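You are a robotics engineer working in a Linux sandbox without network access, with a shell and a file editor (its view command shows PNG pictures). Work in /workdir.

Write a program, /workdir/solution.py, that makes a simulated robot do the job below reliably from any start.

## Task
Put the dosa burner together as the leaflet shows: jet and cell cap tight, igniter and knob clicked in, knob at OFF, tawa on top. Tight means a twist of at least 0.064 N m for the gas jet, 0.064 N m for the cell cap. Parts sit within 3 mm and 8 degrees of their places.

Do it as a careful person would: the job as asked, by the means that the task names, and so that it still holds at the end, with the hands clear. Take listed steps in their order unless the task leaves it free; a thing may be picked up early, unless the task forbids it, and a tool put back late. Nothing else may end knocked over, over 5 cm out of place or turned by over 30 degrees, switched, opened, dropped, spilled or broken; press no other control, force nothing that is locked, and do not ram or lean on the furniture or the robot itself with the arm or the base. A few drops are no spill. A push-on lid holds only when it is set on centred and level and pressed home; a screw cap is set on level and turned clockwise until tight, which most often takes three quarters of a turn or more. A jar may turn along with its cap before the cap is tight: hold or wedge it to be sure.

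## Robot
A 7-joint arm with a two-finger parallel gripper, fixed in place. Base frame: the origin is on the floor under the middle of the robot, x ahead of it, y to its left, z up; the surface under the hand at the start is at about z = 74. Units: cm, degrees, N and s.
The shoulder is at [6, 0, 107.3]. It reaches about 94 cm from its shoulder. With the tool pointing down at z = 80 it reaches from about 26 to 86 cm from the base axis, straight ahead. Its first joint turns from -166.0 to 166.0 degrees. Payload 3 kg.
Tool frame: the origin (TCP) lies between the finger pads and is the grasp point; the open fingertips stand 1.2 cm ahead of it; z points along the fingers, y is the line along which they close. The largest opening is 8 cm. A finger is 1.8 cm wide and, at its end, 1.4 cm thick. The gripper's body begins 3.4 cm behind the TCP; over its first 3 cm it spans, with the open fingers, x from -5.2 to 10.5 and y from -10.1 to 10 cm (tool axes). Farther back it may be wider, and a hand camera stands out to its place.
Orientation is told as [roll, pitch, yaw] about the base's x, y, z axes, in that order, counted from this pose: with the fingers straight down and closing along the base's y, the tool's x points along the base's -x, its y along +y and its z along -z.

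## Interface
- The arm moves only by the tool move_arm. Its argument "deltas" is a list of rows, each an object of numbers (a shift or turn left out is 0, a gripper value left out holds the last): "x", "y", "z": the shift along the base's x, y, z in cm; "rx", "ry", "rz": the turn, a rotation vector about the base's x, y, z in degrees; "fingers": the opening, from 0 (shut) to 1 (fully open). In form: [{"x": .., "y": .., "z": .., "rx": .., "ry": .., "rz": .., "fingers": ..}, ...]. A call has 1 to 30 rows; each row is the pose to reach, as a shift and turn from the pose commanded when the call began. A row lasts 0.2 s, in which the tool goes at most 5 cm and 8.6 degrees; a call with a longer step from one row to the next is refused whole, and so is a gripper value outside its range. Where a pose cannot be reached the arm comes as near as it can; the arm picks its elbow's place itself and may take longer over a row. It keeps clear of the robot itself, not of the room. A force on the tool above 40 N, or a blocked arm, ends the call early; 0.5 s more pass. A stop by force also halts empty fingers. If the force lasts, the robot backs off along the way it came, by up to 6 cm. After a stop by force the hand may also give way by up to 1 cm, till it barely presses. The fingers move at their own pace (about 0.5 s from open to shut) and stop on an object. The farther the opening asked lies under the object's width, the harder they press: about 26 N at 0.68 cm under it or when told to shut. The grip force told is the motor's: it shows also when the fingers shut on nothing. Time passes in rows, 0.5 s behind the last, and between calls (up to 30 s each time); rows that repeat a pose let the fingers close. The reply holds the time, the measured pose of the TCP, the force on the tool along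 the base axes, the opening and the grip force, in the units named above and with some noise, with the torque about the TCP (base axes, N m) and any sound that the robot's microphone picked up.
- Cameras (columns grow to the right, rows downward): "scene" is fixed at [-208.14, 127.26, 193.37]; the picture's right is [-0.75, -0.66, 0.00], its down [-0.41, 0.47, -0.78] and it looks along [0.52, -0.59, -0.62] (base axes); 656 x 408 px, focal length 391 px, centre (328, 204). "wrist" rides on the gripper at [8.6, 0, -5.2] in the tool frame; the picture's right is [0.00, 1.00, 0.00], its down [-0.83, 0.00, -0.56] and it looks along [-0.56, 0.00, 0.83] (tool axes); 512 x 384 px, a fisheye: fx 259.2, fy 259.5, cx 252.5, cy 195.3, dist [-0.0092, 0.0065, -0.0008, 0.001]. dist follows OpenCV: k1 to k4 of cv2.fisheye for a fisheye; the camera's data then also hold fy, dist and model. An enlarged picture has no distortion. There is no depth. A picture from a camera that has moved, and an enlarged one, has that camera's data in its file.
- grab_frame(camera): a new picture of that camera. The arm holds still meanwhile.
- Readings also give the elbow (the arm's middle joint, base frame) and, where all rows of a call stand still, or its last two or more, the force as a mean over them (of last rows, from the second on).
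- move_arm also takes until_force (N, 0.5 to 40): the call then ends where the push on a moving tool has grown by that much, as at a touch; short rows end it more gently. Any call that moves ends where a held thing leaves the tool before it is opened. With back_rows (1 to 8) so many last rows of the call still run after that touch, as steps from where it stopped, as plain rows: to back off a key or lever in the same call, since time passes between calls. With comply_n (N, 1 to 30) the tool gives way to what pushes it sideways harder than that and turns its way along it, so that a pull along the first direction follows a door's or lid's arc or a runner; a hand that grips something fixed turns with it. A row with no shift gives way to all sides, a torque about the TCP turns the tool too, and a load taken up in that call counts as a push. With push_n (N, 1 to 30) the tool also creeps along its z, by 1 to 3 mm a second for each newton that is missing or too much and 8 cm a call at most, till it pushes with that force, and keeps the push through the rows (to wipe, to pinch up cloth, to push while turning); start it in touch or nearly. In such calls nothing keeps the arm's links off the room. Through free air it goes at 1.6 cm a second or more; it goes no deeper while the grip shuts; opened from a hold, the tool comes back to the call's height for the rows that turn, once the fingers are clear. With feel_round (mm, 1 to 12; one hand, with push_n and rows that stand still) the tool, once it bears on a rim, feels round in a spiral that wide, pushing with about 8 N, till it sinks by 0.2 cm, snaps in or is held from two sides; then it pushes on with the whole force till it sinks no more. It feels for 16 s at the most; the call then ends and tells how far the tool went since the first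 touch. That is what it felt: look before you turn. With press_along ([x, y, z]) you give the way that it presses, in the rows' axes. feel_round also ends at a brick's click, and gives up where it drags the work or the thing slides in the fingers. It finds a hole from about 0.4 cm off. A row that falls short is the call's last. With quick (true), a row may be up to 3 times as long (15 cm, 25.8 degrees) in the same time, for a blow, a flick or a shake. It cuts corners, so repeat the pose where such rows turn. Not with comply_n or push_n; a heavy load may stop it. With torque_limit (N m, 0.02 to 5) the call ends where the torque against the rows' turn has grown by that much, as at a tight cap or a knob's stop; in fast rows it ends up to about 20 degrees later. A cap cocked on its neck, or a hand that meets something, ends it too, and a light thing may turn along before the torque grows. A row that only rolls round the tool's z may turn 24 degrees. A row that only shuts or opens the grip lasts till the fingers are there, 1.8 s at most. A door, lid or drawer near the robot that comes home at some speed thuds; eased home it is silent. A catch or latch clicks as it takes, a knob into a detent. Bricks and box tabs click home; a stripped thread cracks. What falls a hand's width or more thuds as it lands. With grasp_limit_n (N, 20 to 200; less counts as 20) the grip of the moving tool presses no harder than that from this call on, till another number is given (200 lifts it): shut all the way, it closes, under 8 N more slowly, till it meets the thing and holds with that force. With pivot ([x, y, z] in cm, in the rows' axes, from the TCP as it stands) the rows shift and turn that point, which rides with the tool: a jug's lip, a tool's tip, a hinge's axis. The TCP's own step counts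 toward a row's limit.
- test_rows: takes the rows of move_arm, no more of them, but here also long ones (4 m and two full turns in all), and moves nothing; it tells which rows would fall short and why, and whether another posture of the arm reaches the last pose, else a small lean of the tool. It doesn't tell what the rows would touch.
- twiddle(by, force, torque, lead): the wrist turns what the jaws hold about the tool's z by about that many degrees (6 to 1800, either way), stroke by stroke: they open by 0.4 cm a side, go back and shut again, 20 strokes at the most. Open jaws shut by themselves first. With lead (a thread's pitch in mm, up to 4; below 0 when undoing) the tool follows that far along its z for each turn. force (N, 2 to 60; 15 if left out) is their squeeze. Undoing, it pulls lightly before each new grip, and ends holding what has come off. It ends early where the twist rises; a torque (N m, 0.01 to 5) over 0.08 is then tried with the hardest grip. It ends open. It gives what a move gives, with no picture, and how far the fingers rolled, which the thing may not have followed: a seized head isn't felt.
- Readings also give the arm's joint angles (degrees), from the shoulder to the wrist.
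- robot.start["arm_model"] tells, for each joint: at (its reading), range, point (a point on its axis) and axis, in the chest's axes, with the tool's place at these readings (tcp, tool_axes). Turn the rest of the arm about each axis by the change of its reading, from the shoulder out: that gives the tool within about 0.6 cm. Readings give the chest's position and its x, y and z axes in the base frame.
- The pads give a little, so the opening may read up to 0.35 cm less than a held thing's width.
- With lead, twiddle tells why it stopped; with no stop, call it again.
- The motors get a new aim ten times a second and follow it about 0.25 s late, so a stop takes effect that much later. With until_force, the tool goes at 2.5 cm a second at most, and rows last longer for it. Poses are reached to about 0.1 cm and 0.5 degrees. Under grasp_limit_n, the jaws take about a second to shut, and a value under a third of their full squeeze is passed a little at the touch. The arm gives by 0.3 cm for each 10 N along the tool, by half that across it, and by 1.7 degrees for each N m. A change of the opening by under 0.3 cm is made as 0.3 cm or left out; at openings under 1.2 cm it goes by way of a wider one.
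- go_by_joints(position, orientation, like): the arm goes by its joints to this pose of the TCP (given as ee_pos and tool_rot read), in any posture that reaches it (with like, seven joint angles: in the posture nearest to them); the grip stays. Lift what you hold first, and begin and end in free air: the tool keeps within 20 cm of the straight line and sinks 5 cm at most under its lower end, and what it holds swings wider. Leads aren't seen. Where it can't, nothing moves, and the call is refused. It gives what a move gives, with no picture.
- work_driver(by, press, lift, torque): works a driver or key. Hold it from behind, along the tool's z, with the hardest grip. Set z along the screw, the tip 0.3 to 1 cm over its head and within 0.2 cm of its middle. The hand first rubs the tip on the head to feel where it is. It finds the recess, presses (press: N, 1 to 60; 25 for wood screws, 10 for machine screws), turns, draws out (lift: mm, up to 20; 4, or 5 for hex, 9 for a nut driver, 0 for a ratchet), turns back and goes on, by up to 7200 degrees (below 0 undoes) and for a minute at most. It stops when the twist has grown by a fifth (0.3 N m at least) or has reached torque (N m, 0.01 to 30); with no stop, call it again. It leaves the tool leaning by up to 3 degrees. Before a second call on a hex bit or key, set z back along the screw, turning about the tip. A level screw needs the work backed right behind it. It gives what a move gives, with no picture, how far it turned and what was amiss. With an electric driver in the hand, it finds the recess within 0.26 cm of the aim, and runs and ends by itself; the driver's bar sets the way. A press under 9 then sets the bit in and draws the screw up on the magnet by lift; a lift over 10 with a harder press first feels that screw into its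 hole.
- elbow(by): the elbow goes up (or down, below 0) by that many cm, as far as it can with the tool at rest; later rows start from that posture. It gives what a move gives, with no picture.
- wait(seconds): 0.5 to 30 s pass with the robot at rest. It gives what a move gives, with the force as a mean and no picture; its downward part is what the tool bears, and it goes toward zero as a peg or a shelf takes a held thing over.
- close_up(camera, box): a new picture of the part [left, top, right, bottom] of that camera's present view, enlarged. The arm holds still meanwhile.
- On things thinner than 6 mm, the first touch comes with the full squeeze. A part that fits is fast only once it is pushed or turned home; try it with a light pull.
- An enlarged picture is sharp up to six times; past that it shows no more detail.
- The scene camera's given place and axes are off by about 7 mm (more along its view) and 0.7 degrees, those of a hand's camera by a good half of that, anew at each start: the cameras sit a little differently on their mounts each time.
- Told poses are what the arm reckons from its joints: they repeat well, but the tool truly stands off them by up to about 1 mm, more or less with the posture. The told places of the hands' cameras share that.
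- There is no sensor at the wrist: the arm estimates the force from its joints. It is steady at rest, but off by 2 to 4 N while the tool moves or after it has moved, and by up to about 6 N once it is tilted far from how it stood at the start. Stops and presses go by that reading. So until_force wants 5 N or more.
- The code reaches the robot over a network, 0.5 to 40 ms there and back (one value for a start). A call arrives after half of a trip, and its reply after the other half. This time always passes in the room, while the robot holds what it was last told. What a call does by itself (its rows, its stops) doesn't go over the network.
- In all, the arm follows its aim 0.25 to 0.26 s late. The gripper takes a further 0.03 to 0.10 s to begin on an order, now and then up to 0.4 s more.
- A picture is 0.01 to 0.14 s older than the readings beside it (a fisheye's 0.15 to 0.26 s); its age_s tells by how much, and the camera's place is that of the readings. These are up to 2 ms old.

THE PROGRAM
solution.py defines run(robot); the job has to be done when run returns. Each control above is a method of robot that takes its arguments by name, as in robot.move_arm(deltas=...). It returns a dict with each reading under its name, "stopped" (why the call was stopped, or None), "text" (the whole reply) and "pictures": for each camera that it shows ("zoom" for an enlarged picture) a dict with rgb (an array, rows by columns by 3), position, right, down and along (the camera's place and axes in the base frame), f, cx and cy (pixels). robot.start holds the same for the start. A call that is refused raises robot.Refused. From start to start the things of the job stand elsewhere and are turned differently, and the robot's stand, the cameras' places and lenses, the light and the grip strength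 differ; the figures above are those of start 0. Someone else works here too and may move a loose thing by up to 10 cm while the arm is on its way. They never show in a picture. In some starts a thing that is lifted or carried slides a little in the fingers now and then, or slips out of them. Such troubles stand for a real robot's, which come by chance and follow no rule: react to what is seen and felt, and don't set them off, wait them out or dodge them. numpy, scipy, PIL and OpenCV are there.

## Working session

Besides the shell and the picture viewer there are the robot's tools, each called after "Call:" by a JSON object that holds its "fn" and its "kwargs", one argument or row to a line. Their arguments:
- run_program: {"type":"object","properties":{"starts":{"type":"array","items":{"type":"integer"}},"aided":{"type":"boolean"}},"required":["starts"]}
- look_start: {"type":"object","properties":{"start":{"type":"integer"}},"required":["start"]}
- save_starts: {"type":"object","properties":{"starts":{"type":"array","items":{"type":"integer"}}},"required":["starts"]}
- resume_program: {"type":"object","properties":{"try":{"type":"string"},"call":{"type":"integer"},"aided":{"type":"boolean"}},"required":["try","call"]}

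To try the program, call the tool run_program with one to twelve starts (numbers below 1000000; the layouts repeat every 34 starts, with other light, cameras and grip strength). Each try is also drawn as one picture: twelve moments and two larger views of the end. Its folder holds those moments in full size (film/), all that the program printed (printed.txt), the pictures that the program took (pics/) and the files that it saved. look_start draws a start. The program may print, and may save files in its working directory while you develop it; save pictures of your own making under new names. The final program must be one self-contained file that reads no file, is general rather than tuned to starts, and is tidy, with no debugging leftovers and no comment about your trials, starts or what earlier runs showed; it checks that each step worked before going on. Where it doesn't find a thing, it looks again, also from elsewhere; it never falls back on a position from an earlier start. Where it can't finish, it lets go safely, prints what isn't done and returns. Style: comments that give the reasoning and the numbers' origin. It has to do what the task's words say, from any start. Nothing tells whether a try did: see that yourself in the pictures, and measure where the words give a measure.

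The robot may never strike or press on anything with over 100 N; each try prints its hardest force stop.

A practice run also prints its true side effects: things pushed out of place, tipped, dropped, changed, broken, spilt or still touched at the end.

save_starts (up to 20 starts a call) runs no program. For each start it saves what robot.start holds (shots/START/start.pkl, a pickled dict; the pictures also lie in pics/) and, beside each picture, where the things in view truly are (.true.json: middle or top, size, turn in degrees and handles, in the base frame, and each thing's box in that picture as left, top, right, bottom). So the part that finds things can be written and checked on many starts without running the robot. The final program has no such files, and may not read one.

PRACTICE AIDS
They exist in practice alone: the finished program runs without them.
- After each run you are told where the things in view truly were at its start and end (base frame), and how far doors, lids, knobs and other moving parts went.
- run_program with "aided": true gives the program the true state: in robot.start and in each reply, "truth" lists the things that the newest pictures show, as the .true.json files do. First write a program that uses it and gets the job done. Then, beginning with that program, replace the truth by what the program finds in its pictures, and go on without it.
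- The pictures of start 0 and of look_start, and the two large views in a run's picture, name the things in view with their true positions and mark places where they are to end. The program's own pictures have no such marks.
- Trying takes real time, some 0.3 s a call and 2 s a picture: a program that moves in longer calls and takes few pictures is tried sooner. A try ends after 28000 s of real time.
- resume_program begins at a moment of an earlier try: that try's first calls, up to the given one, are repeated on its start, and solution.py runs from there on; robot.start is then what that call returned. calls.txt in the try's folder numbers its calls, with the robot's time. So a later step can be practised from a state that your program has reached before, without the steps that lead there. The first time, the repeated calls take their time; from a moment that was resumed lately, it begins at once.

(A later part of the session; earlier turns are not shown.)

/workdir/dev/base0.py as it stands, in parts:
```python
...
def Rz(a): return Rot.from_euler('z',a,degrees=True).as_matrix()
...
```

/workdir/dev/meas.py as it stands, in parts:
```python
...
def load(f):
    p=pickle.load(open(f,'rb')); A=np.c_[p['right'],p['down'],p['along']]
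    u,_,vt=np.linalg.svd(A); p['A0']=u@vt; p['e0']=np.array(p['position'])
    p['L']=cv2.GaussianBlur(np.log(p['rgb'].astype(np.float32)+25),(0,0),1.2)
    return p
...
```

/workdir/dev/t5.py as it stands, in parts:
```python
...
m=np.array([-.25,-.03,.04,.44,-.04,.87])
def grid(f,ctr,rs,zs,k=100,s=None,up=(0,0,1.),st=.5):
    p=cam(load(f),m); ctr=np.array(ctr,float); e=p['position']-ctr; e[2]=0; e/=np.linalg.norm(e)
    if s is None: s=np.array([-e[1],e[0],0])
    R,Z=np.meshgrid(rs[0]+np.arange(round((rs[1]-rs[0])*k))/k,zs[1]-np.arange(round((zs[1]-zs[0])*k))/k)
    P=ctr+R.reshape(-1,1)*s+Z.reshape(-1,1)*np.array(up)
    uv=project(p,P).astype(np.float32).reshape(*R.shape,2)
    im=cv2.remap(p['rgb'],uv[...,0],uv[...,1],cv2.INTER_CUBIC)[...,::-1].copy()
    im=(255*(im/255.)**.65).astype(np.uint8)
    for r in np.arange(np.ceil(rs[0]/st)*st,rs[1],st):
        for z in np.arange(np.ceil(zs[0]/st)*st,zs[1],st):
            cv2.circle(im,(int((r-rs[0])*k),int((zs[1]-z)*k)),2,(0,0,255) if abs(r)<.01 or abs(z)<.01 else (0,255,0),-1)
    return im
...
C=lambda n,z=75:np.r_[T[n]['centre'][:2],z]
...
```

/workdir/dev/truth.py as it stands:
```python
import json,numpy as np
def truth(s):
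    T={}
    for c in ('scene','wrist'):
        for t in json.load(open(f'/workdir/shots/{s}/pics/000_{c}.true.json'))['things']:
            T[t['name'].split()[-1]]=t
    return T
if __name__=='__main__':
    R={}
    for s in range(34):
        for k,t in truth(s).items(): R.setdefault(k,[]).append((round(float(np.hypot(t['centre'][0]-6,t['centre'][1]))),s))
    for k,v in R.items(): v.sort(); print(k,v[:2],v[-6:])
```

View /workdir/dev/m.png

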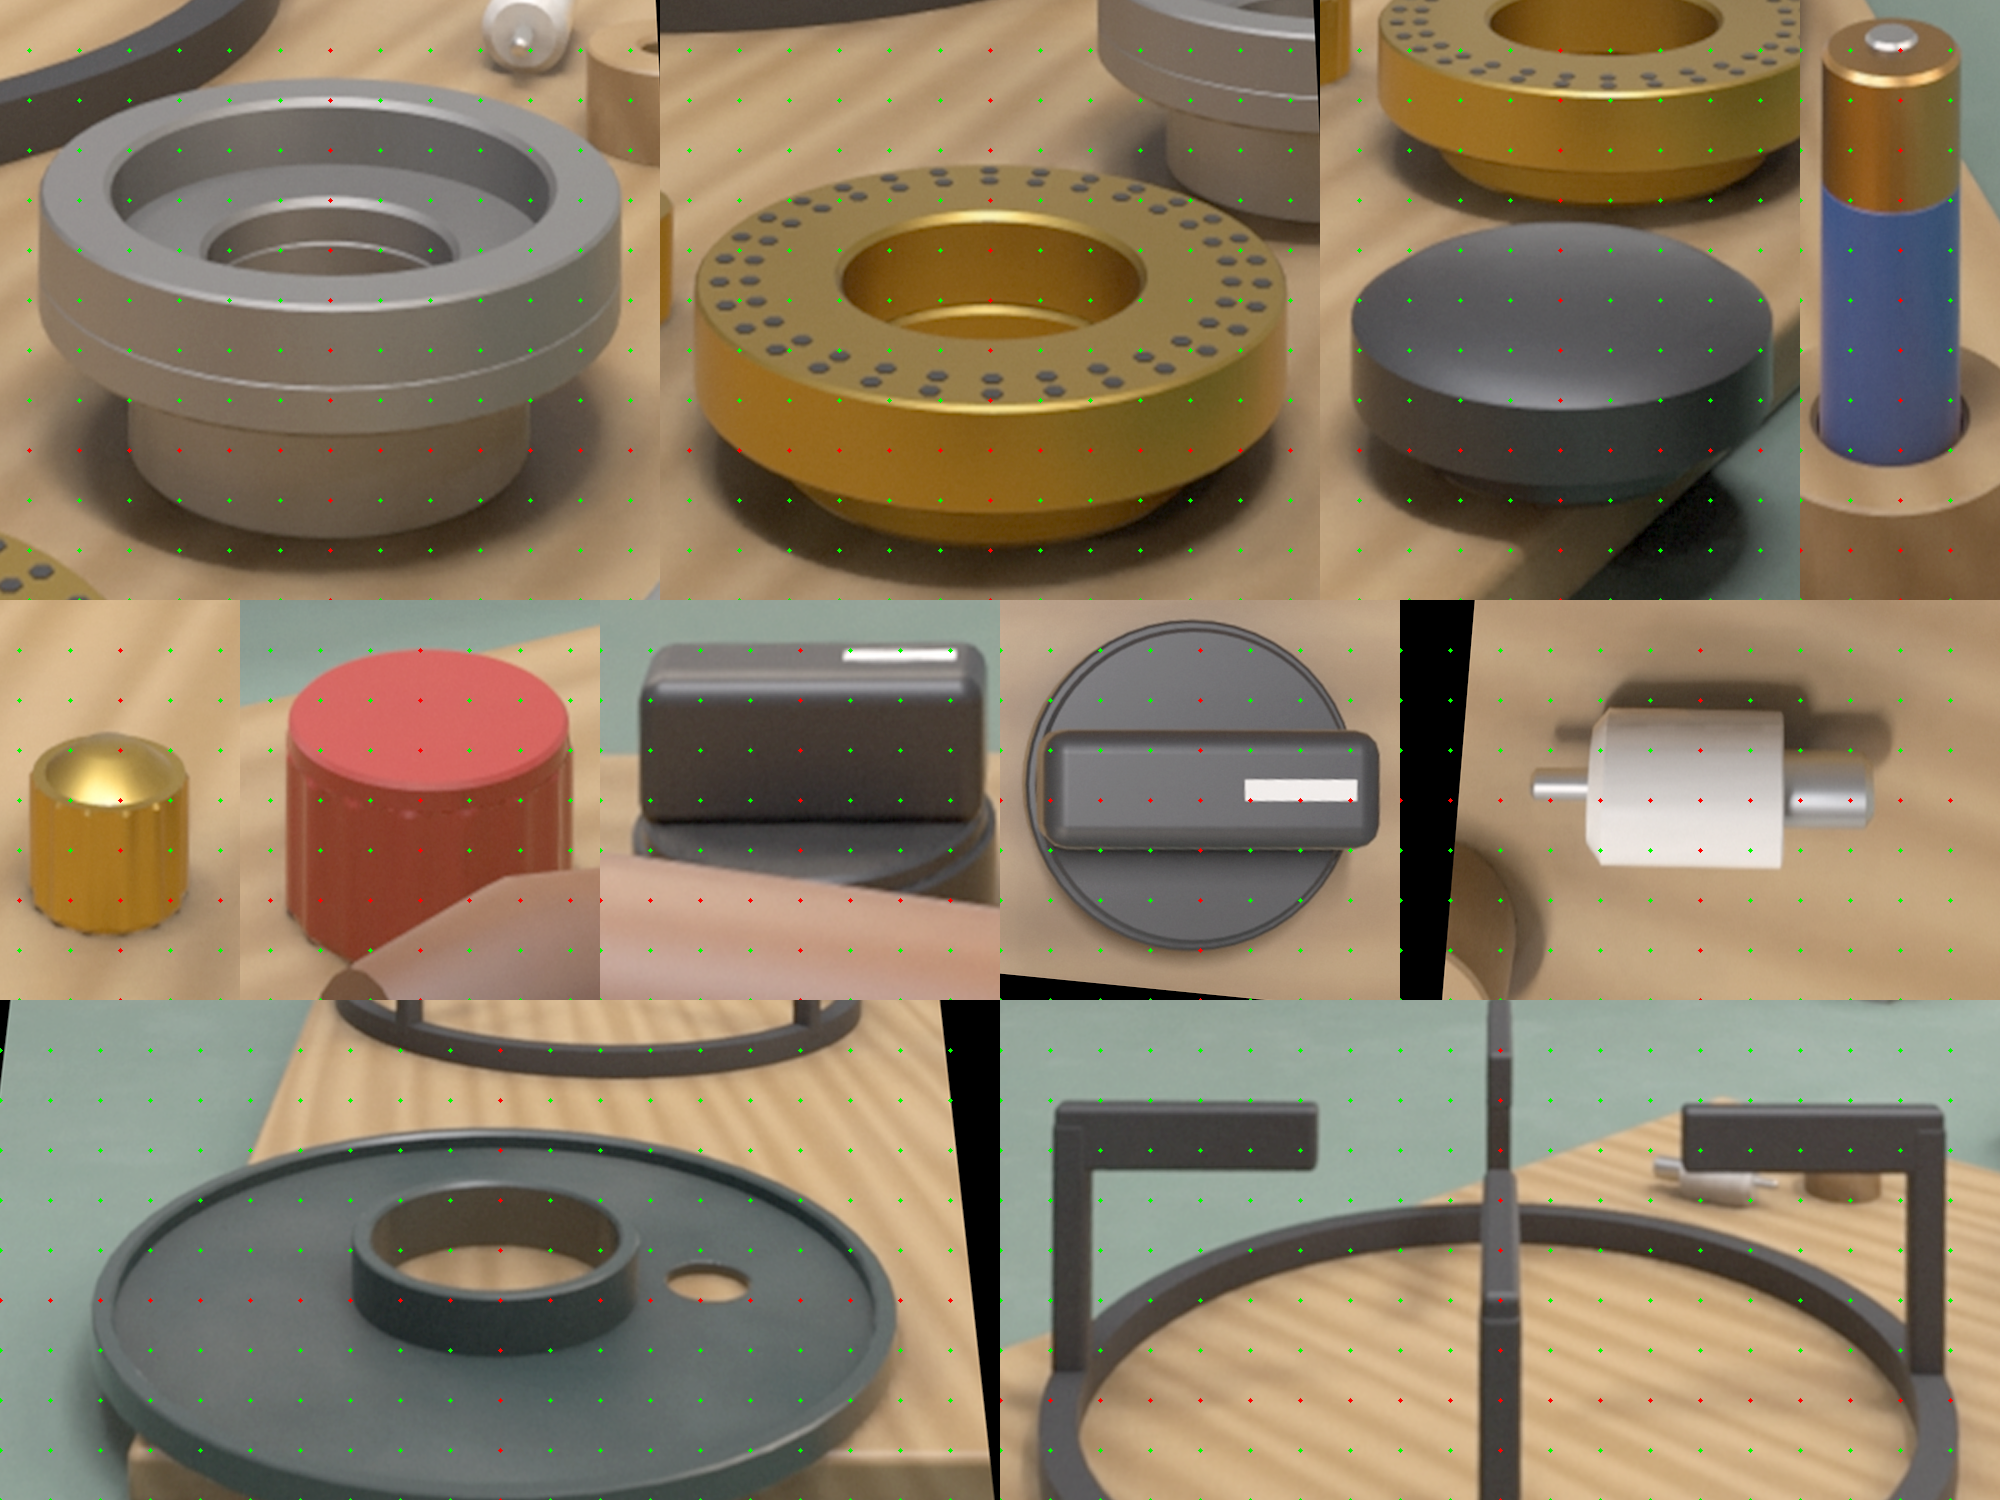

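```bash
cd /workdir; cat > dev/t6.py <<'E'
from t5 import *
h=Rz(-130)@[1,0,0]; v=Rz(-130)@[0,1,0]
c=C('tawa')-h*6.6
r1=np.hstack([grid(Bq+'tawa0.pkl',c+[0,0,1],(-13,27),(-13,3),k=25,s=h,up=v,st=1),grid(Bq+'handle1.pkl',c,(7,27),(-1,7),k=50,s=h,st=1)])
L=np.array([90.8,49.2,87.3]); ex=Rz(-42)@[1,0,0]; ey=Rz(-42)@[0,.59,.807]
r2=np.hstack([grid(Bq+'tawa1.pkl',c,(-13,27),(-6,10),k=25,s=h,st=1),grid(Bq+'handle0.pkl',c+[0,0,3],(7,27),(-4,4),k=50,s=h,up=v,st=1)])
r3=np.hstack([grid('runs/005_start0/leaf23.pkl',L,(6,22),(-15,-2.5),k=40,s=ex,up=ey,st=1),grid('runs/005_start0/leaf.pkl',L,(-25,25),(-16,2.4),k=27.2,s=ex,up=ey,st=5)])
cv2.imwrite('dev/m.png',np.vstack([r1,r2,r3]))
E
python3 dev/t6.py
```

```text
(no output)
```

View /workdir/dev/m.png

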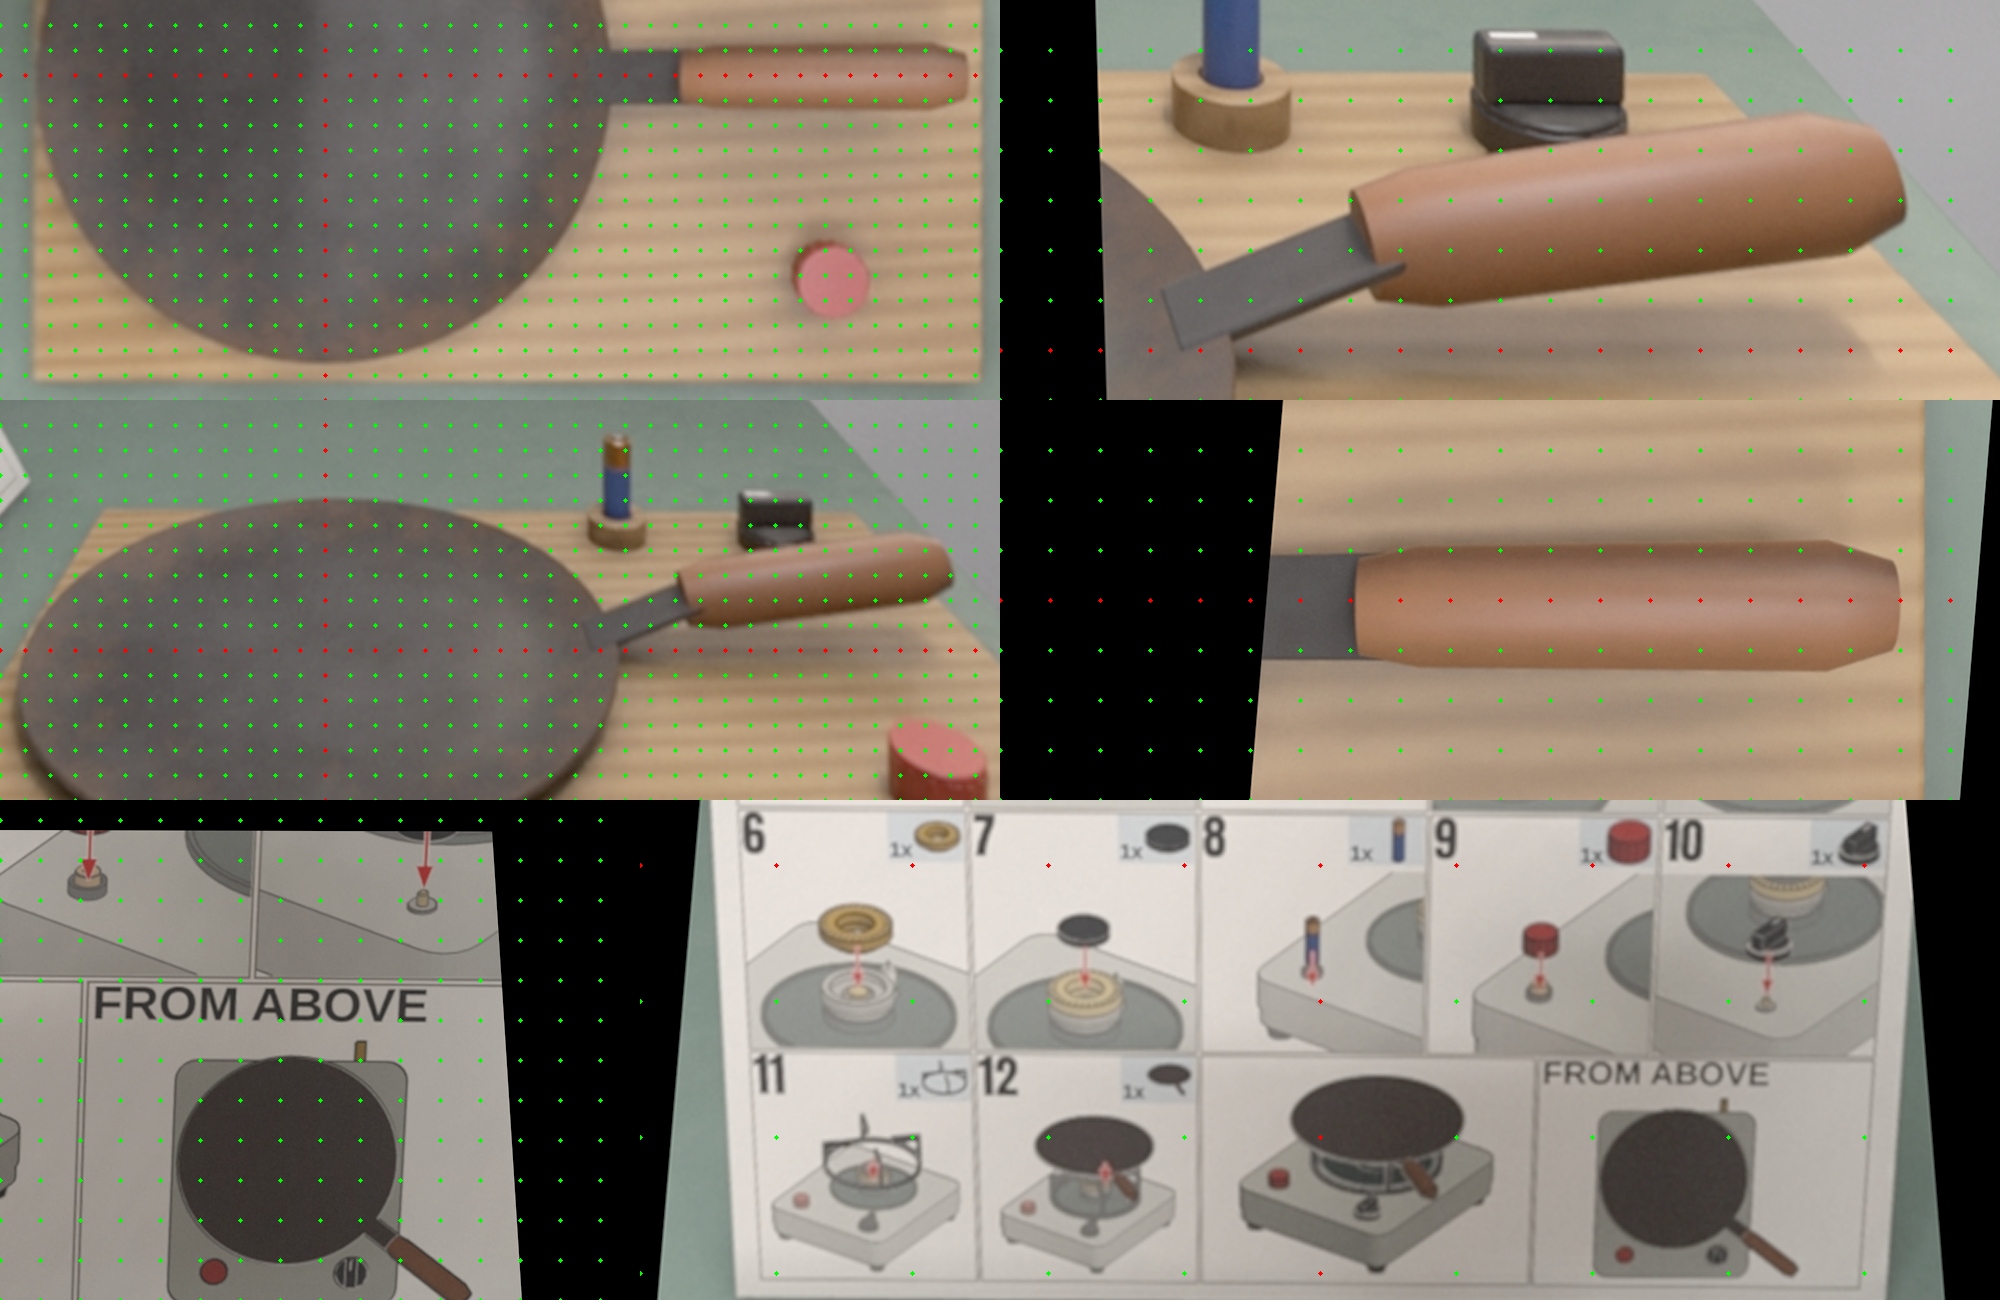

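```bash
cd /workdir; cat > dev/t7.py <<'E'
from t5 import *
L=np.array([90.8,49.2,87.3]); ex=Rz(-42)@[1,0,0]
out=[]
for t in (62,65):
    ey=Rz(-42)@[0,np.cos(np.radians(t)),np.sin(np.radians(t))]
    out.append(grid('runs/005_start0/leaf23.pkl',L,(6,20),(-15,-5),k=70,s=ex,up=ey,st=1))
cv2.imwrite('dev/m.png',np.hstack(out))
E
python3 dev/t7.py
```

```text
(no output)
```

View /workdir/dev/m.png

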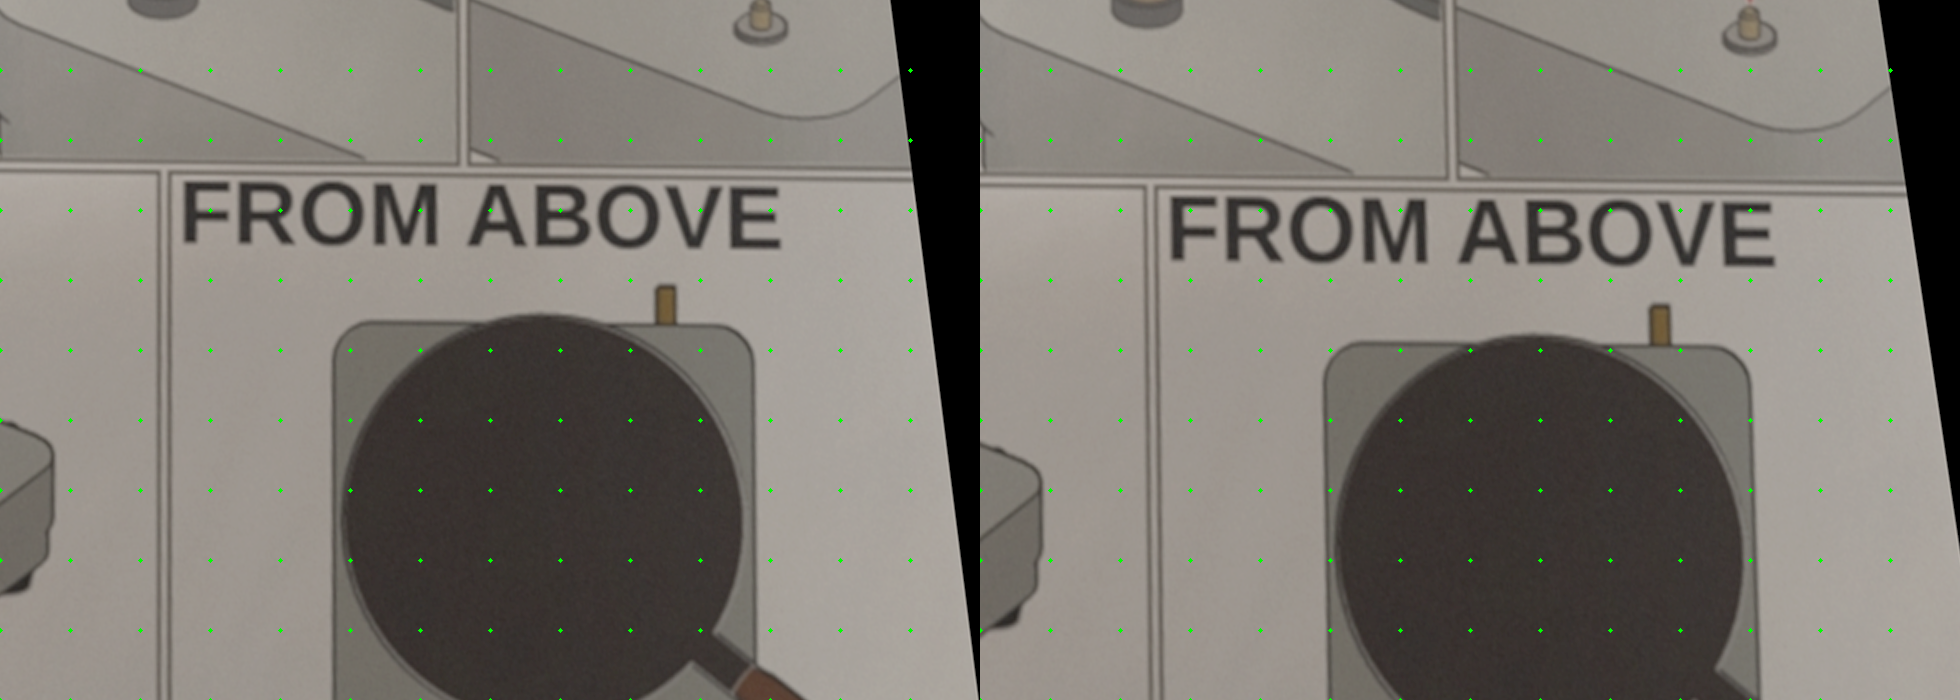

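Call:
{"fn": "save_starts", "kwargs": {
  "starts": [34,35,40,67,68,69]
}}

```text
shots/34: start.pkl, pics/000_scene.true.json, pics/000_wrist.true.json
shots/35: start.pkl, pics/000_scene.true.json, pics/000_wrist.true.json
shots/40: start.pkl, pics/000_scene.true.json, pics/000_wrist.true.json
shots/67: start.pkl, pics/000_scene.true.json, pics/000_wrist.true.json
shots/68: start.pkl, pics/000_scene.true.json, pics/000_wrist.true.json
shots/69: start.pkl, pics/000_scene.true.json, pics/000_wrist.true.json
```

```bash
cd /workdir; python3 - <<'E'
import sys,pickle; sys.path.insert(0,'dev')
from truth import truth
for s in (0,34,68,1,35,69,6,40,33,67):
    T=truth(s); d=pickle.load(open(f'shots/{s}/start.pkl','rb'))
    print(s,d['ee_pos'],d['pictures']['scene']['position'],[(k,T[k]['centre'],T[k]['yaw']) for k in ('body','pan','igniter') if k in T])
E
mkdir -p dev/src; cat > dev/src/10_head.py <<'E'
"""Assemble the dosa burner in the order of its leaflet."""
import cv2
import numpy as np
from scipy.optimize import least_squares
from scipy.spatial.transform import Rotation

UP = np.array([0.0, 0.0, 1.0])
TOOL_DOWN = np.diag([-1.0, 1.0, -1.0])      # tool axes at roll = pitch = yaw = 0


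def turn(axis, degrees):
    """Rotation matrix about 'x', 'y', 'z' or about a vector."""
    axis = np.eye(3)["xyz".index(axis)] if isinstance(axis, str) else unit(axis)
    return Rotation.from_rotvec(axis * degrees, degrees=True).as_matrix()


def from_rotvec(degrees):
    return Rotation.from_rotvec(degrees, degrees=True).as_matrix()


def to_rotvec(matrix):
    return Rotation.from_matrix(matrix).as_rotvec(degrees=True)


def unit(v):
    v = np.asarray(v, float)
    return v / (np.linalg.norm(v, axis=-1, keepdims=True) + 1e-12)


def wrap(angle, period=360.0):
    return (angle + period / 2) % period - period / 2


def bearing(v):
    return float(np.degrees(np.arctan2(v[1], v[0])))


def angle_between(a, b):
    return float(np.degrees(np.arccos(np.clip(unit(a) @ unit(b), -1, 1))))


class Pose:
    """A place p and axes R; calling it maps local points into the parent frame."""

    def __init__(self, p=(0, 0, 0), R=np.eye(3)):
        self.p, self.R = np.array(p, float), np.array(R, float)

    def __call__(self, points):
        return np.asarray(points, float) @ self.R.T + self.p

    def __matmul__(self, other):
        return Pose(self(other.p), self.R @ other.R)

    def inv(self):
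        return Pose(-self.R.T @ self.p, self.R.T)

    def moved(self, shift):
        return Pose(self.p + shift, self.R)

    def raised(self, height):
        return self.moved(UP * height)

    @property
    def yaw(self):
        return bearing(self.R[:, 0])

    @property
    def tilt(self):
        return angle_between(self.R[:, 2], UP)


def level(p, yaw=0.0):
    return Pose(p, turn("z", yaw))

E
cat > dev/src/20_shapes.py <<'E'

# ---------------------------------------------------------------- shapes

class Lathe:
    """A turned solid given by its (radius, height) outline; each corner is a visible rim."""
    CELL = 0.025

    def __init__(self, outline, at=Pose(), plain=()):
        self.outline, self.at, self.back = np.array(outline, float), at, at.inv()
        self.rims = [c for i, c in enumerate(self.outline) if c[0] > 0 and i not in plain]
        self.low = self.outline[:, 1].min()
        cells = (self.outline - [0, self.low]) / self.CELL + 2
        cells[self.outline[:, 0] == 0, 0] = 0
        mask = np.zeros(cells.max(0).astype(int)[::-1] + 4, np.uint8)
        cv2.fillPoly(mask, [np.round(cells).astype(np.int32)], 1)
        self.mask = cv2.erode(mask, np.ones((3, 3), np.uint8)) > 0   # so a rim never hides itself

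    def holds(self, points):
        q = self.back(points)
        col = np.hypot(q[..., 0], q[..., 1]) / self.CELL + 2.5
        row = (q[..., 2] - self.low) / self.CELL + 2.5
        rows, cols = self.mask.shape
        return self.mask[np.clip(row, 0, rows - 1).astype(int), np.clip(col, 0, cols - 1).astype(int)]

    def edges(self, eye, gap):
        """Points and tangents of the rims, and of the two flanks as seen from the eye."""
        out = []
        for r, z in self.rims:
            a = np.linspace(0, 2 * np.pi, int(np.clip(2 * np.pi * r / gap, 8, 90)), endpoint=False)
            out.append((np.c_[r * np.cos(a), r * np.sin(a), 0 * a + z], np.c_[-np.sin(a), np.cos(a), 0 * a]))
        e = self.back(eye)
        for (r0, z0), (r1, z1) in zip(self.outline[:-1], self.outline[1:]):
            if z1 - z0 > 0.4 and abs(r1 - r0) < 0.1 and np.hypot(*e[:2]) > 1.2 * r0 > 0:
                for side in (-1, 1):
                    a = np.arctan2(e[1], e[0]) + side * np.arccos(r0 / np.hypot(*e[:2]))
                    c, s = np.cos(a), np.sin(a)
                    out.append(segment((r0 * c, r0 * s, z0), (r1 * c, r1 * s, z1), gap))
        return [(self.at(p), t @ self.at.R.T) for p, t in out]


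class Block:
    """A box between two corners; its twelve edges are visible unless it is plain."""

    def __init__(self, low, high, at=Pose(), plain=False):
        self.low, self.high = np.minimum(low, high), np.maximum(low, high)
        self.at, self.back, self.plain = at, at.inv(), plain

    def holds(self, points):
        q = self.back(points)
        return np.all((q > self.low + 0.02) & (q < self.high - 0.02), axis=-1)

    def edges(self, eye, gap):
        out = []
        for k in range(0 if self.plain else 3):
            for i in (0, 1):
                for j in (0, 1):
                    a = np.where(np.roll([0, i, j], k), self.high, self.low)
                    b = np.where(np.roll([1, i, j], k), self.high, self.low)
                    out.append(segment(self.at(a), self.at(b), gap))
        return out


class Line:
    """An edge that hides nothing: a print on a face, or the rim of a flat sheet."""

    def __init__(self, corners):
        self.corners = np.array(corners, float)

    def holds(self, points):
        return np.zeros(points.shape[:-1], bool)

    def edges(self, eye, gap):
        return [segment(a, b, gap) for a, b in zip(self.corners[:-1], self.corners[1:])]


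def segment(a, b, gap):
    a, b = np.array(a, float), np.array(b, float)
    n = int(np.clip(np.linalg.norm(b - a) / gap, 1, 40))
    return a + np.outer((np.arange(n) + 0.5) / n, b - a), np.tile(unit(b - a), (n, 1))


def ring_line(x, y, z, radius):
    a = np.linspace(0, 2 * np.pi, 25)
    return Line(np.c_[x + radius * np.cos(a), y + radius * np.sin(a), 0 * a + z])


def inside(shape, points):
    return np.any([solid.holds(points) for solid in shape], axis=0)

E
cat > dev/src/25_parts.py <<'E'

# Sizes in cm, measured on enlarged side and top views. Each part has its origin in the middle
# of its foot and z up. The body's origin is on its top sheet under the burner's axis, with
# y towards the igniter's socket.
TABLE_Z, BOARD_Z, SHEET_Z = 74.0, 75.0, 81.3
SOCKET_XY, TUBE_XY, STEM_XY = (0.0, 4.15), (-7.2, -12.3), (7.2, -12.3)
SHEET_X, SHEET_FRONT, SHEET_BACK = 12.0, -16.0, 11.0

BOSS = [Lathe([(0, 0), (2.45, 0), (2.45, 0.38), (2.3, 0.52), (1.2, 0.52), (1.2, 1.35), (1.05, 1.5),
               (0.3, 1.5), (0.3, 2.05), (0.18, 2.2), (0, 2.2)])]
SOCKET = [Lathe([(0, 0), (0.69, 0), (0.69, 1.25), (0.4, 1.3), (0.32, 1.22), (0.32, 0.3), (0, 0.3)],
                Pose((*SOCKET_XY, 0)), plain=(5,))]
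TUBE = [Lathe([(0.75, 0), (1.05, 0), (1.05, 0.65), (0.82, 0.68), (0.75, 0.6)], Pose((*TUBE_XY, 0)), plain=(0,))]
STEM = [Lathe([(0, 0), (0.8, 0), (0.8, 0.15), (0.3, 0.15), (0.3, 0.82), (0.2, 0.95), (0, 0.95)],
              Pose((*STEM_XY, 0)))]
SHEET = [Line([(s * SHEET_X, SHEET_FRONT + 2.5, -0.1), (s * SHEET_X, SHEET_BACK - 2.5, -0.1)]) for s in (-1, 1)] + \
        [Line([(2.5 - SHEET_X, y, -0.1), (SHEET_X - 2.5, y, -0.1)]) for y in (SHEET_FRONT, SHEET_BACK)]
HANDLE = Pose((14.2, 0, 2.1), turn("y", 81.5))

SHAPES = {
    "jet": [Lathe([(0, 0), (0.79, 0), (0.78, 1.3), (0.62, 1.3), (0.35, 1.55), (0, 1.62)], plain=(4,))],
    "pan": [Lathe([(2.5, 0), (7.8, 0), (7.8, 0.5), (7.45, 0.5), (7.45, 0.15), (2.87, 0.15), (2.87, 1.4), (2.5, 1.4)]),
            ring_line(*SOCKET_XY, 0.15, 0.83)],
    "igniter": [Lathe([(0, 0), (0.29, 0), (0.29, 0.9), (0.6, 0.9), (0.6, 2.65), (0.45, 2.8), (0.11, 2.8),
                       (0.11, 3.4), (0, 3.4)])],
    "cup": [Lathe([(1.24, 0), (2.0, 0), (2.0, 1.35), (2.9, 1.35), (2.9, 2.6), (2.22, 2.6), (2.18, 1.85),
                   (1.27, 1.85)])],
    "ring": [Lathe([(1.5, 0), (2.1, 0), (2.13, 0.7), (2.95, 0.7), (2.95, 1.68), (1.52, 1.7)])],
    "top": [Lathe([(0, 0), (1.45, 0), (1.45, 0.5), (2.1, 0.5), (2.1, 1.28), (1.2, 1.5), (0, 1.6)], plain=(5,))],
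    "cell": [Lathe([(0, 0), (0.7, 0), (0.7, 3.6), (0.7, 4.85), (0.26, 4.9), (0.26, 5.0), (0, 5.0)], plain=(4,))],
    "cap": [Lathe([(0, 0), (1.43, 0), (1.41, 1.8), (0, 1.8)])],
    "knob": [Lathe([(0, 0), (1.8, 0), (1.8, 0.75), (1.7, 0.9), (0, 0.9)]),
             Block((-0.58, -1.7, 0.9), (0.58, 1.7, 2.45)),
             Line([(-0.1, 0.35, 2.51), (0.1, 0.35, 2.51), (0.1, 1.47, 2.51), (-0.1, 1.47, 2.51), (-0.1, 0.35, 2.51)])],
    "stand": [Lathe([(8.05, 0), (8.8, 0), (8.8, 0.7), (8.05, 0.7)])] +
             [Block(low, high, level((0, 0, 0), yaw)) for yaw in (45, 135, 225, 315)
              for low, high in (((3.65, -0.3, 4.7), (8.8, 0.3, 5.95)), ((8.1, -0.33, 0.7), (8.8, 0.33, 4.7)))],
    "tawa": [Lathe([(0, 0), (6, 0), (11.5, 0.7), (0, 0.7)], plain=(1,)),
             Lathe([(0, 0), (1.05, 0), (1.22, 1.2), (1.25, 9.3), (0.8, 10.7), (0, 10.7)], HANDLE, plain=(2, 3)),
             Block((11.5, -1.1, 1.0), (14.2, 1.1, 1.5), plain=True)],
}

E
cat > dev/src/30_vision.py <<'E'

# ---------------------------------------------------------------- fitting shapes to pictures

class View:
    """A wrist picture with its camera. mount is the correction of the told camera place:
    a turn (degrees) and a shift (cm), both in the camera's own axes."""

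    def __init__(self, picture, mount, tool=None, width=8.0):
        self.data, self.rgb, self.tool, self.width = picture, picture["rgb"], tool, width
        u, _, vt = np.linalg.svd(np.column_stack([picture[k] for k in ("right", "down", "along")]))
        self.told = Pose(picture["position"], u @ vt)
        self.fisheye = picture.get("model") == "fisheye"
        self.focal = np.array([picture["f"], picture.get("fy", picture["f"])])
        self.centre = np.array([picture["cx"], picture["cy"]])
        self.remount(mount)
        # On a log scale an edge is as strong in shade as in light; the offset tames dark grain.
        self.log = cv2.GaussianBlur(np.log(self.rgb.astype(np.float32) + 25), (0, 0), 0.7 if self.fisheye else 1.2)

    def remount(self, mount):
        self.camera = self.told @ Pose(mount[3:], from_rotvec(mount[:3]))

    def project(self, points):
        q = (np.asarray(points) - self.camera.p) @ self.camera.R
        if not self.fisheye:
            return self.centre + self.focal * q[..., :2] / np.maximum(q[..., 2:], 0.1)
        return self.centre + self.focal * fisheye_map(q, self.data["dist"])

    def pixels_per_cm(self, point):
        return self.focal[0] / np.linalg.norm(point - self.camera.p)

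    def covers(self, uv, margin=2):
        rows, cols = self.rgb.shape[:2]
        ok = np.all((uv > margin) & (uv < np.array([cols, rows]) - 1 - margin), axis=-1)
        return ok & (np.linalg.norm(uv - self.centre, axis=-1) < FISHEYE_RIM) if self.fisheye else ok

    def behind_hand(self, points):
        """Which points the fingers or the palm hide."""
        if self.tool is None:
            return np.zeros(points.shape[:-1], bool)
        back = self.tool.inv()
        eye = back(self.camera.p)
        ray = back(points) - eye
        hidden = np.zeros(points.shape[:-1], bool)
        for low, high in hand_boxes(self.width):
            a, b = (low - eye) / (ray + 1e-9), (high - eye) / (ray + 1e-9)
            enter, leave = np.minimum(a, b).max(-1), np.maximum(a, b).min(-1)
            hidden |= (enter < leave) & (enter < 1) & (leave > 0)
        return hidden

    def sample(self, image, uv):
        uv = uv.astype(np.float32)
        flat = uv.reshape(-1, uv.shape[-2], 2)
        out = cv2.remap(image, flat[..., 0], flat[..., 1], cv2.INTER_LINEAR, borderMode=cv2.BORDER_REPLICATE)
        return out.reshape(uv.shape[:-1] + image.shape[2:])


FISHEYE_RIM = 270       # px from the centre; the lens darkens beyond


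def fisheye_map(q, k):
    r = np.linalg.norm(q[..., :2], axis=-1, keepdims=True) + 1e-9
    t = np.arctan2(r, q[..., 2:])
    return q[..., :2] / r * t * (1 + k[0] * t ** 2 + k[1] * t ** 4 + k[2] * t ** 6 + k[3] * t ** 8)


def hand_boxes(width):
    """Fingertips, their slanted shanks and the palm as boxes in the tool frame."""
    w, boxes = width / 2, [((-2.2, -10.3, -10.0), (2.2, 10.3, -3.3))]
    for inner, outer, back, front, half in ((0, 1.5, -0.9, 1.2, 1.0), (0.7, 2.1, -1.7, -0.6, 1.1), (1.3, 2.9, -3.4, -1.5, 1.2)):
        boxes.append(((-half, w + inner, back), (half, w + outer, front)))
        boxes.append(((-half, -w - outer, back), (half, -w - inner, front)))
    return [(np.array(low), np.array(high)) for low, high in boxes]


SIGHT_STEPS = np.concatenate([np.arange(0.06, 2, 0.08), np.arange(2, 16, 0.25)])


def seen_edges(view, shape, pose, others=()):
    """Points and tangents (in the shape's frame) of the edges that this view can show."""
    eye = pose.inv()(view.camera.p)
    gap = (2.5 if view.fisheye else 7) / view.pixels_per_cm(pose.p)
    points, tangents = map(np.concatenate, zip(*[e for solid in shape for e in solid.edges(eye, gap)]))
    keep = view.covers(view.project(pose(points))) & ~view.behind_hand(pose(points))
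    keep &= np.abs(np.sum(unit(eye - points) * tangents, axis=1)) < 0.93     # not seen end on
    points, tangents = points[keep], tangents[keep]
    sight = points[:, None] + unit(eye - points)[:, None] * SIGHT_STEPS[:, None]
    hidden = inside(shape, sight).any(1)
    for other, place in others:
        hidden |= inside(other, (place.inv() @ pose)(sight)).any(1)
    return points[~hidden], tangents[~hidden]


def normals_in(view, pose, points, tangents):
    uv = view.project(pose(points))
    along = unit(view.project(pose(points + 0.01 * tangents)) - uv)
    return uv, np.c_[-along[:, 1], along[:, 0]]


EDGE_STEP = 0.06        # a step in log brightness that counts as half an edge


def edge_profiles(view, uv, normal, reach):
    """Edge strength (0 to 1) at every half pixel up to reach to either side of each point."""
    offsets = np.arange(-2 * int(reach) - 4, 2 * int(reach) + 5) / 2
    along = np.c_[normal[:, 1], -normal[:, 0]] * (1 if view.fisheye else 2)
    line = uv[:, None] + normal[:, None] * offsets[:, None]
    colours = sum(view.sample(view.log, line + k * along[:, None]) for k in (-1, 0, 1)) / 3
    step = np.linalg.norm(colours[:, 4:] - colours[:, :-4], axis=-1)
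    return offsets[2:-2], step


def nearest_edges(view, uv, normal, reach):
    """Offset along the normal of the best edge near each point, and that edge's strength."""
    offsets, step = edge_profiles(view, uv, normal, reach)
    left, mid, right = step[:, :-2], step[:, 1:-1], step[:, 2:]
    strength = mid / (mid + EDGE_STEP) * ((mid >= left) & (mid > right))
    best = np.argmax(strength * np.exp(-0.5 * (offsets[1:-1] / reach) ** 2), axis=1)
    pick = np.arange(len(uv)), best
    fine = 0.25 * (left[pick] - right[pick]) / np.minimum(left[pick] - 2 * mid[pick] + right[pick], -1e-9)
    return offsets[1:-1][best] + np.clip(fine, -0.5, 0.5), strength[pick]


def nudged(pose, step, pivot):
    """The pose shifted by step[:3] and turned by step[3:] about its own point pivot."""
    R = from_rotvec(step[3:]) @ pose.R
    return Pose(pose(pivot) + step[:3] - R @ pivot, R)


def adjust(sights, spread, reaches):
    """Least-squares fit of len(spread) unknowns (prior: 0 +- spread) to the pictures' edges.
    sights(x) lists (view, shape, pose, others). reaches: how far (cm) each round looks."""
    spread = np.asarray(spread, float)
    x = np.zeros(len(spread))
    for reach in reaches:
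        matches = []
        for view, shape, pose, others in sights(x * spread):
            points, tangents = seen_edges(view, shape, pose, others)
            if len(points) < 3:
                matches.append(None)
                continue
            uv, normal = normals_in(view, pose, points, tangents)
            px = max(1.5, reach * view.pixels_per_cm(pose(points.mean(0))))
            offset, strength = nearest_edges(view, uv, normal, px)
            matches.append((points, uv + normal * offset[:, None], normal, strength ** 2, px / 2))
        if not any(matches):
            break

        def misfit(y):
            return np.concatenate([np.sum((view.project(pose(m[0])) - m[1]) * m[2], axis=1) / m[4]
                                   for (view, _, pose, _), m in zip(sights(y * spread), matches) if m])

        strength = np.concatenate([m[3] for m in matches if m])
        r = misfit(x)
        J = np.column_stack([(misfit(x + 1e-3 * e) - r) / 1e-3 for e in np.eye(len(x))])
        dx = np.zeros(len(x))
        for _ in range(4):      # reweighting lets stray matches lose their pull
            w = strength / (1 + (r + J @ dx) ** 2) ** 2
            dx = -np.linalg.solve(J.T @ (J * w[:, None]) + np.eye(len(x)), J.T @ (r * w) + x)
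        x = x + dx
    return x * spread


def support(view, shape, pose, others=()):
    """Mean strength of the picture's edges right on the shape's edges, and their number."""
    points, tangents = seen_edges(view, shape, pose, others)
    if len(points) < 8:
        return 0.0, len(points)
    uv, normal = normals_in(view, pose, points, tangents)
    slack = max(1.0, 0.04 * view.pixels_per_cm(pose(points.mean(0))))
    offset, strength = nearest_edges(view, uv, normal, 2 * slack)
    return float(np.mean(strength * np.exp(-0.5 * (offset / slack) ** 2))), len(points)

E
cat > dev/lib.py <<'E'
import glob,pickle,sys,types
_src=''.join(open(f).read() for f in sorted(glob.glob('/workdir/dev/src/*.py')))
open('/workdir/dev/built.py','w').write(_src)
from built import *
np.set_printoptions(suppress=True,linewidth=170,precision=3)
def ld(f): return pickle.load(open(f,'rb'))
def overlay(view,items,sc=2,gamma=.75):
    im=cv2.resize(view.rgb[...,::-1],None,fx=sc,fy=sc,interpolation=cv2.INTER_CUBIC)
    im=(255*(im/255.)**gamma).astype(np.uint8)
    for it in items:
        shape,pose=it[:2]
        P,_=seen_edges(view,shape,pose,it[2] if len(it)>2 else ())
        for u,v in (view.project(pose(P))+.5)*sc-.5: cv2.circle(im,(int(round(u)),int(round(v))),1,(0,255,0),-1)
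    return im
def sheet(ims,cols,size,out='/workdir/dev/m.png',labels=None):
    L=[]
    for k,i in enumerate(ims):
        i=cv2.resize(i,(size,int(size*i.shape[0]/i.shape[1])),interpolation=cv2.INTER_AREA)
        if labels: cv2.putText(i,str(labels[k]),(3,13),0,.45,(0,255,255),1)
        L.append(i)
    h=max(i.shape[0] for i in L); L=[np.pad(i,((0,h-i.shape[0]),(0,0),(0,0))) for i in L]
    while len(L)%cols: L.append(np.zeros_like(L[0]))
    cv2.imwrite(out,np.vstack([np.hstack(L[i:i+cols]) for i in range(0,len(L),cols)]))
E
cat > dev/t8.py <<'E'
from lib import *
import time
D='runs/007_start0/'
m0=np.array([-.25,-.03,.04,.44,-.04,.87])
V={(i,k):View(ld(f'{D}b{i}_{k}.pkl'),m0) for i in range(8) for k in ('c','cell','knob')}
B0=level(level((49.6,39.7,SHEET_Z+.05),-45)((-.08,1.43,0)),-45)
S={'c':BOSS+SOCKET,'cell':TUBE,'knob':STEM}
def sights(x):
    B=level(B0.p+x[:3],B0.yaw+x[3]); out=[]
    for (i,k),v in V.items():
        v.remount(m0+x[4:10]); e={'c':np.zeros(3),'cell':x[10:13],'knob':x[13:16]}[k]
        out.append((v,S[k],B@Pose(e),()))
    return out
t=time.time(); x=adjust(sights,[1,1,1,2]+[.5]*6+[.3]*6,[.2,.2,.15,.1,.07,.05,.05,.04]); print(time.time()-t)
print('body',B0.p+x[:3],B0.yaw+x[3],'mount',m0+x[4:10],x[10:])
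ims=[]
for (i,k),(v,s,p,_) in zip(V,sights(x)):
    d=adjust(lambda y:[(v,s,p.moved(B0.R@[y[0],y[1],0]),())],[1,1],[.1,.07,.05,.04])
    print(i,k,np.round(support(v,s,p),2),d)
    if i in (0,3,4): ims.append(overlay(v,[(s,p)]))
sheet(ims,3,600)
E
python3 dev/t8.py
```

```text
0 [47.71, 8.98, 107.69] [-208.14  127.26  193.37] [('body', [49.6, 39.7, 78.7], -45.0), ('pan', [14.9, 59.9, 75.7], -131.0), ('igniter', [44.4, 67.2, 75.6], 65.0)]
34 [9.49, 41.38, 105.96] [-243.22   87.64  154.53] [('body', [49.6, 39.7, 78.7], -45.0), ('pan', [14.9, 59.9, 75.7], -131.0), ('igniter', [44.4, 67.2, 75.6], 65.0)]
68 [37.06, 31.27, 109.17] [-242.66   98.25  145.74] [('body', [49.6, 39.7, 78.7], -45.0), ('pan', [14.9, 59.9, 75.7], -131.0), ('igniter', [44.4, 67.2, 75.6], 65.0)]
1 [16.01, 48.58, 104.01] [ 39.82  49.9  145.78] [('body', [50.6, 40.6, 78.7], -43.0), ('pan', [14.8, 60.2, 75.7], 161.0), ('igniter', [45.7, 65.8, 75.6], 123.0)]
35 [16.58, 39.45, 108.38] [ 39.92  49.94 145.76] [('body', [50.6, 40.6, 78.7], -43.0), ('pan', [14.8, 60.2, 75.7], 161.0), ('igniter', [45.7, 65.8, 75.6], 123.0)]
69 [53.59, 4.32, 105.15] [-225.92   70.45  203.05] [('body', [50.6, 40.6, 78.7], -43.0), ('pan', [14.8, 60.2, 75.7], 161.0), ('igniter', [45.7, 65.8, 75.6], 123.0)]
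6 [37.66, 41.42, 105.69] [-242.37   94.12  157.22] [('body', [50.6, 47.4, 78.7], -41.0), ('pan', [15.4, 65.5, 75.7], -59.0), ('igniter', [42.8, 75.1, 75.6], -116.0)]
40 [2.71, 46.11, 109.49] [-249.15   97.28  127.16] [('body', [50.6, 47.4, 78.7], -41.0), ('pan', [15.4, 65.5, 75.7], -59.0)]
33 [42.1, 24.16, 112.06] [-75.32 228.41 212.34] [('body', [68.1, 3.4, 78.7], -91.0), ('pan', [55.8, 42.2, 75.7], 30.0)]
67 [33.93, 33.55, 109.84] [-101.06  247.74  155.75] [('body', [68.1, 3.4, 78.7], -91.0), ('pan', [55.8, 42.2, 75.7], 30.0)]
0.6367864608764648
body [50.522 40.783 81.324] -44.82214942930782 mount [-0.271  0.041 -0.243  0.404 -0.068  0.925] [-0.026 -0.015 -0.07   0.003 -0.026 -0.088]
0 c [  0.58 529.  ] [0.002 0.007]
0 cell [  0.76 183.  ] [-0.003  0.003]
0 knob [  0.76 112.  ] [0.001 0.007]
1 c [  0.51 486.  ] [-0.013 -0.023]
1 cell [  0.71 177.  ] [-0.015 -0.011]
1 knob [  0.73 117.  ] [-0.024 -0.024]
2 c [  0.51 532.  ] [0.034 0.007]
2 cell [  0.7 196. ] [0.04  0.012]
2 knob [  0.78 108.  ] [0.022 0.007]
3 c [  0.71 446.  ] [0.003 0.007]
3 cell [  0.76 198.  ] [0.007 0.02 ]
3 knob [  0.84 111.  ] [-0.008  0.005]
4 c [  0.51 439.  ] [-0.032  0.009]
4 cell [  0.72 183.  ] [-0.021 -0.005]
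4 knob [  0.71 104.  ] [-0.005 -0.013]
5 c [  0.62 548.  ] [ 0.003 -0.005]
5 cell [  0.76 244.  ] [ 0.006 -0.013]
5 knob [  0.76 134.  ] [0.006 0.001]
6 c [  0.73 432.  ] [-0.006  0.002]
6 cell [  0.75 213.  ] [-0.001  0.008]
6 knob [  0.84 135.  ] [-0.004 -0.001]
7 c [  0.6 413. ] [-0.007 -0.011]
7 cell [  0.74 136.  ] [ 0.002 -0.007]
7 knob [ 0.58 85.  ] [-0.022  0.024]
```

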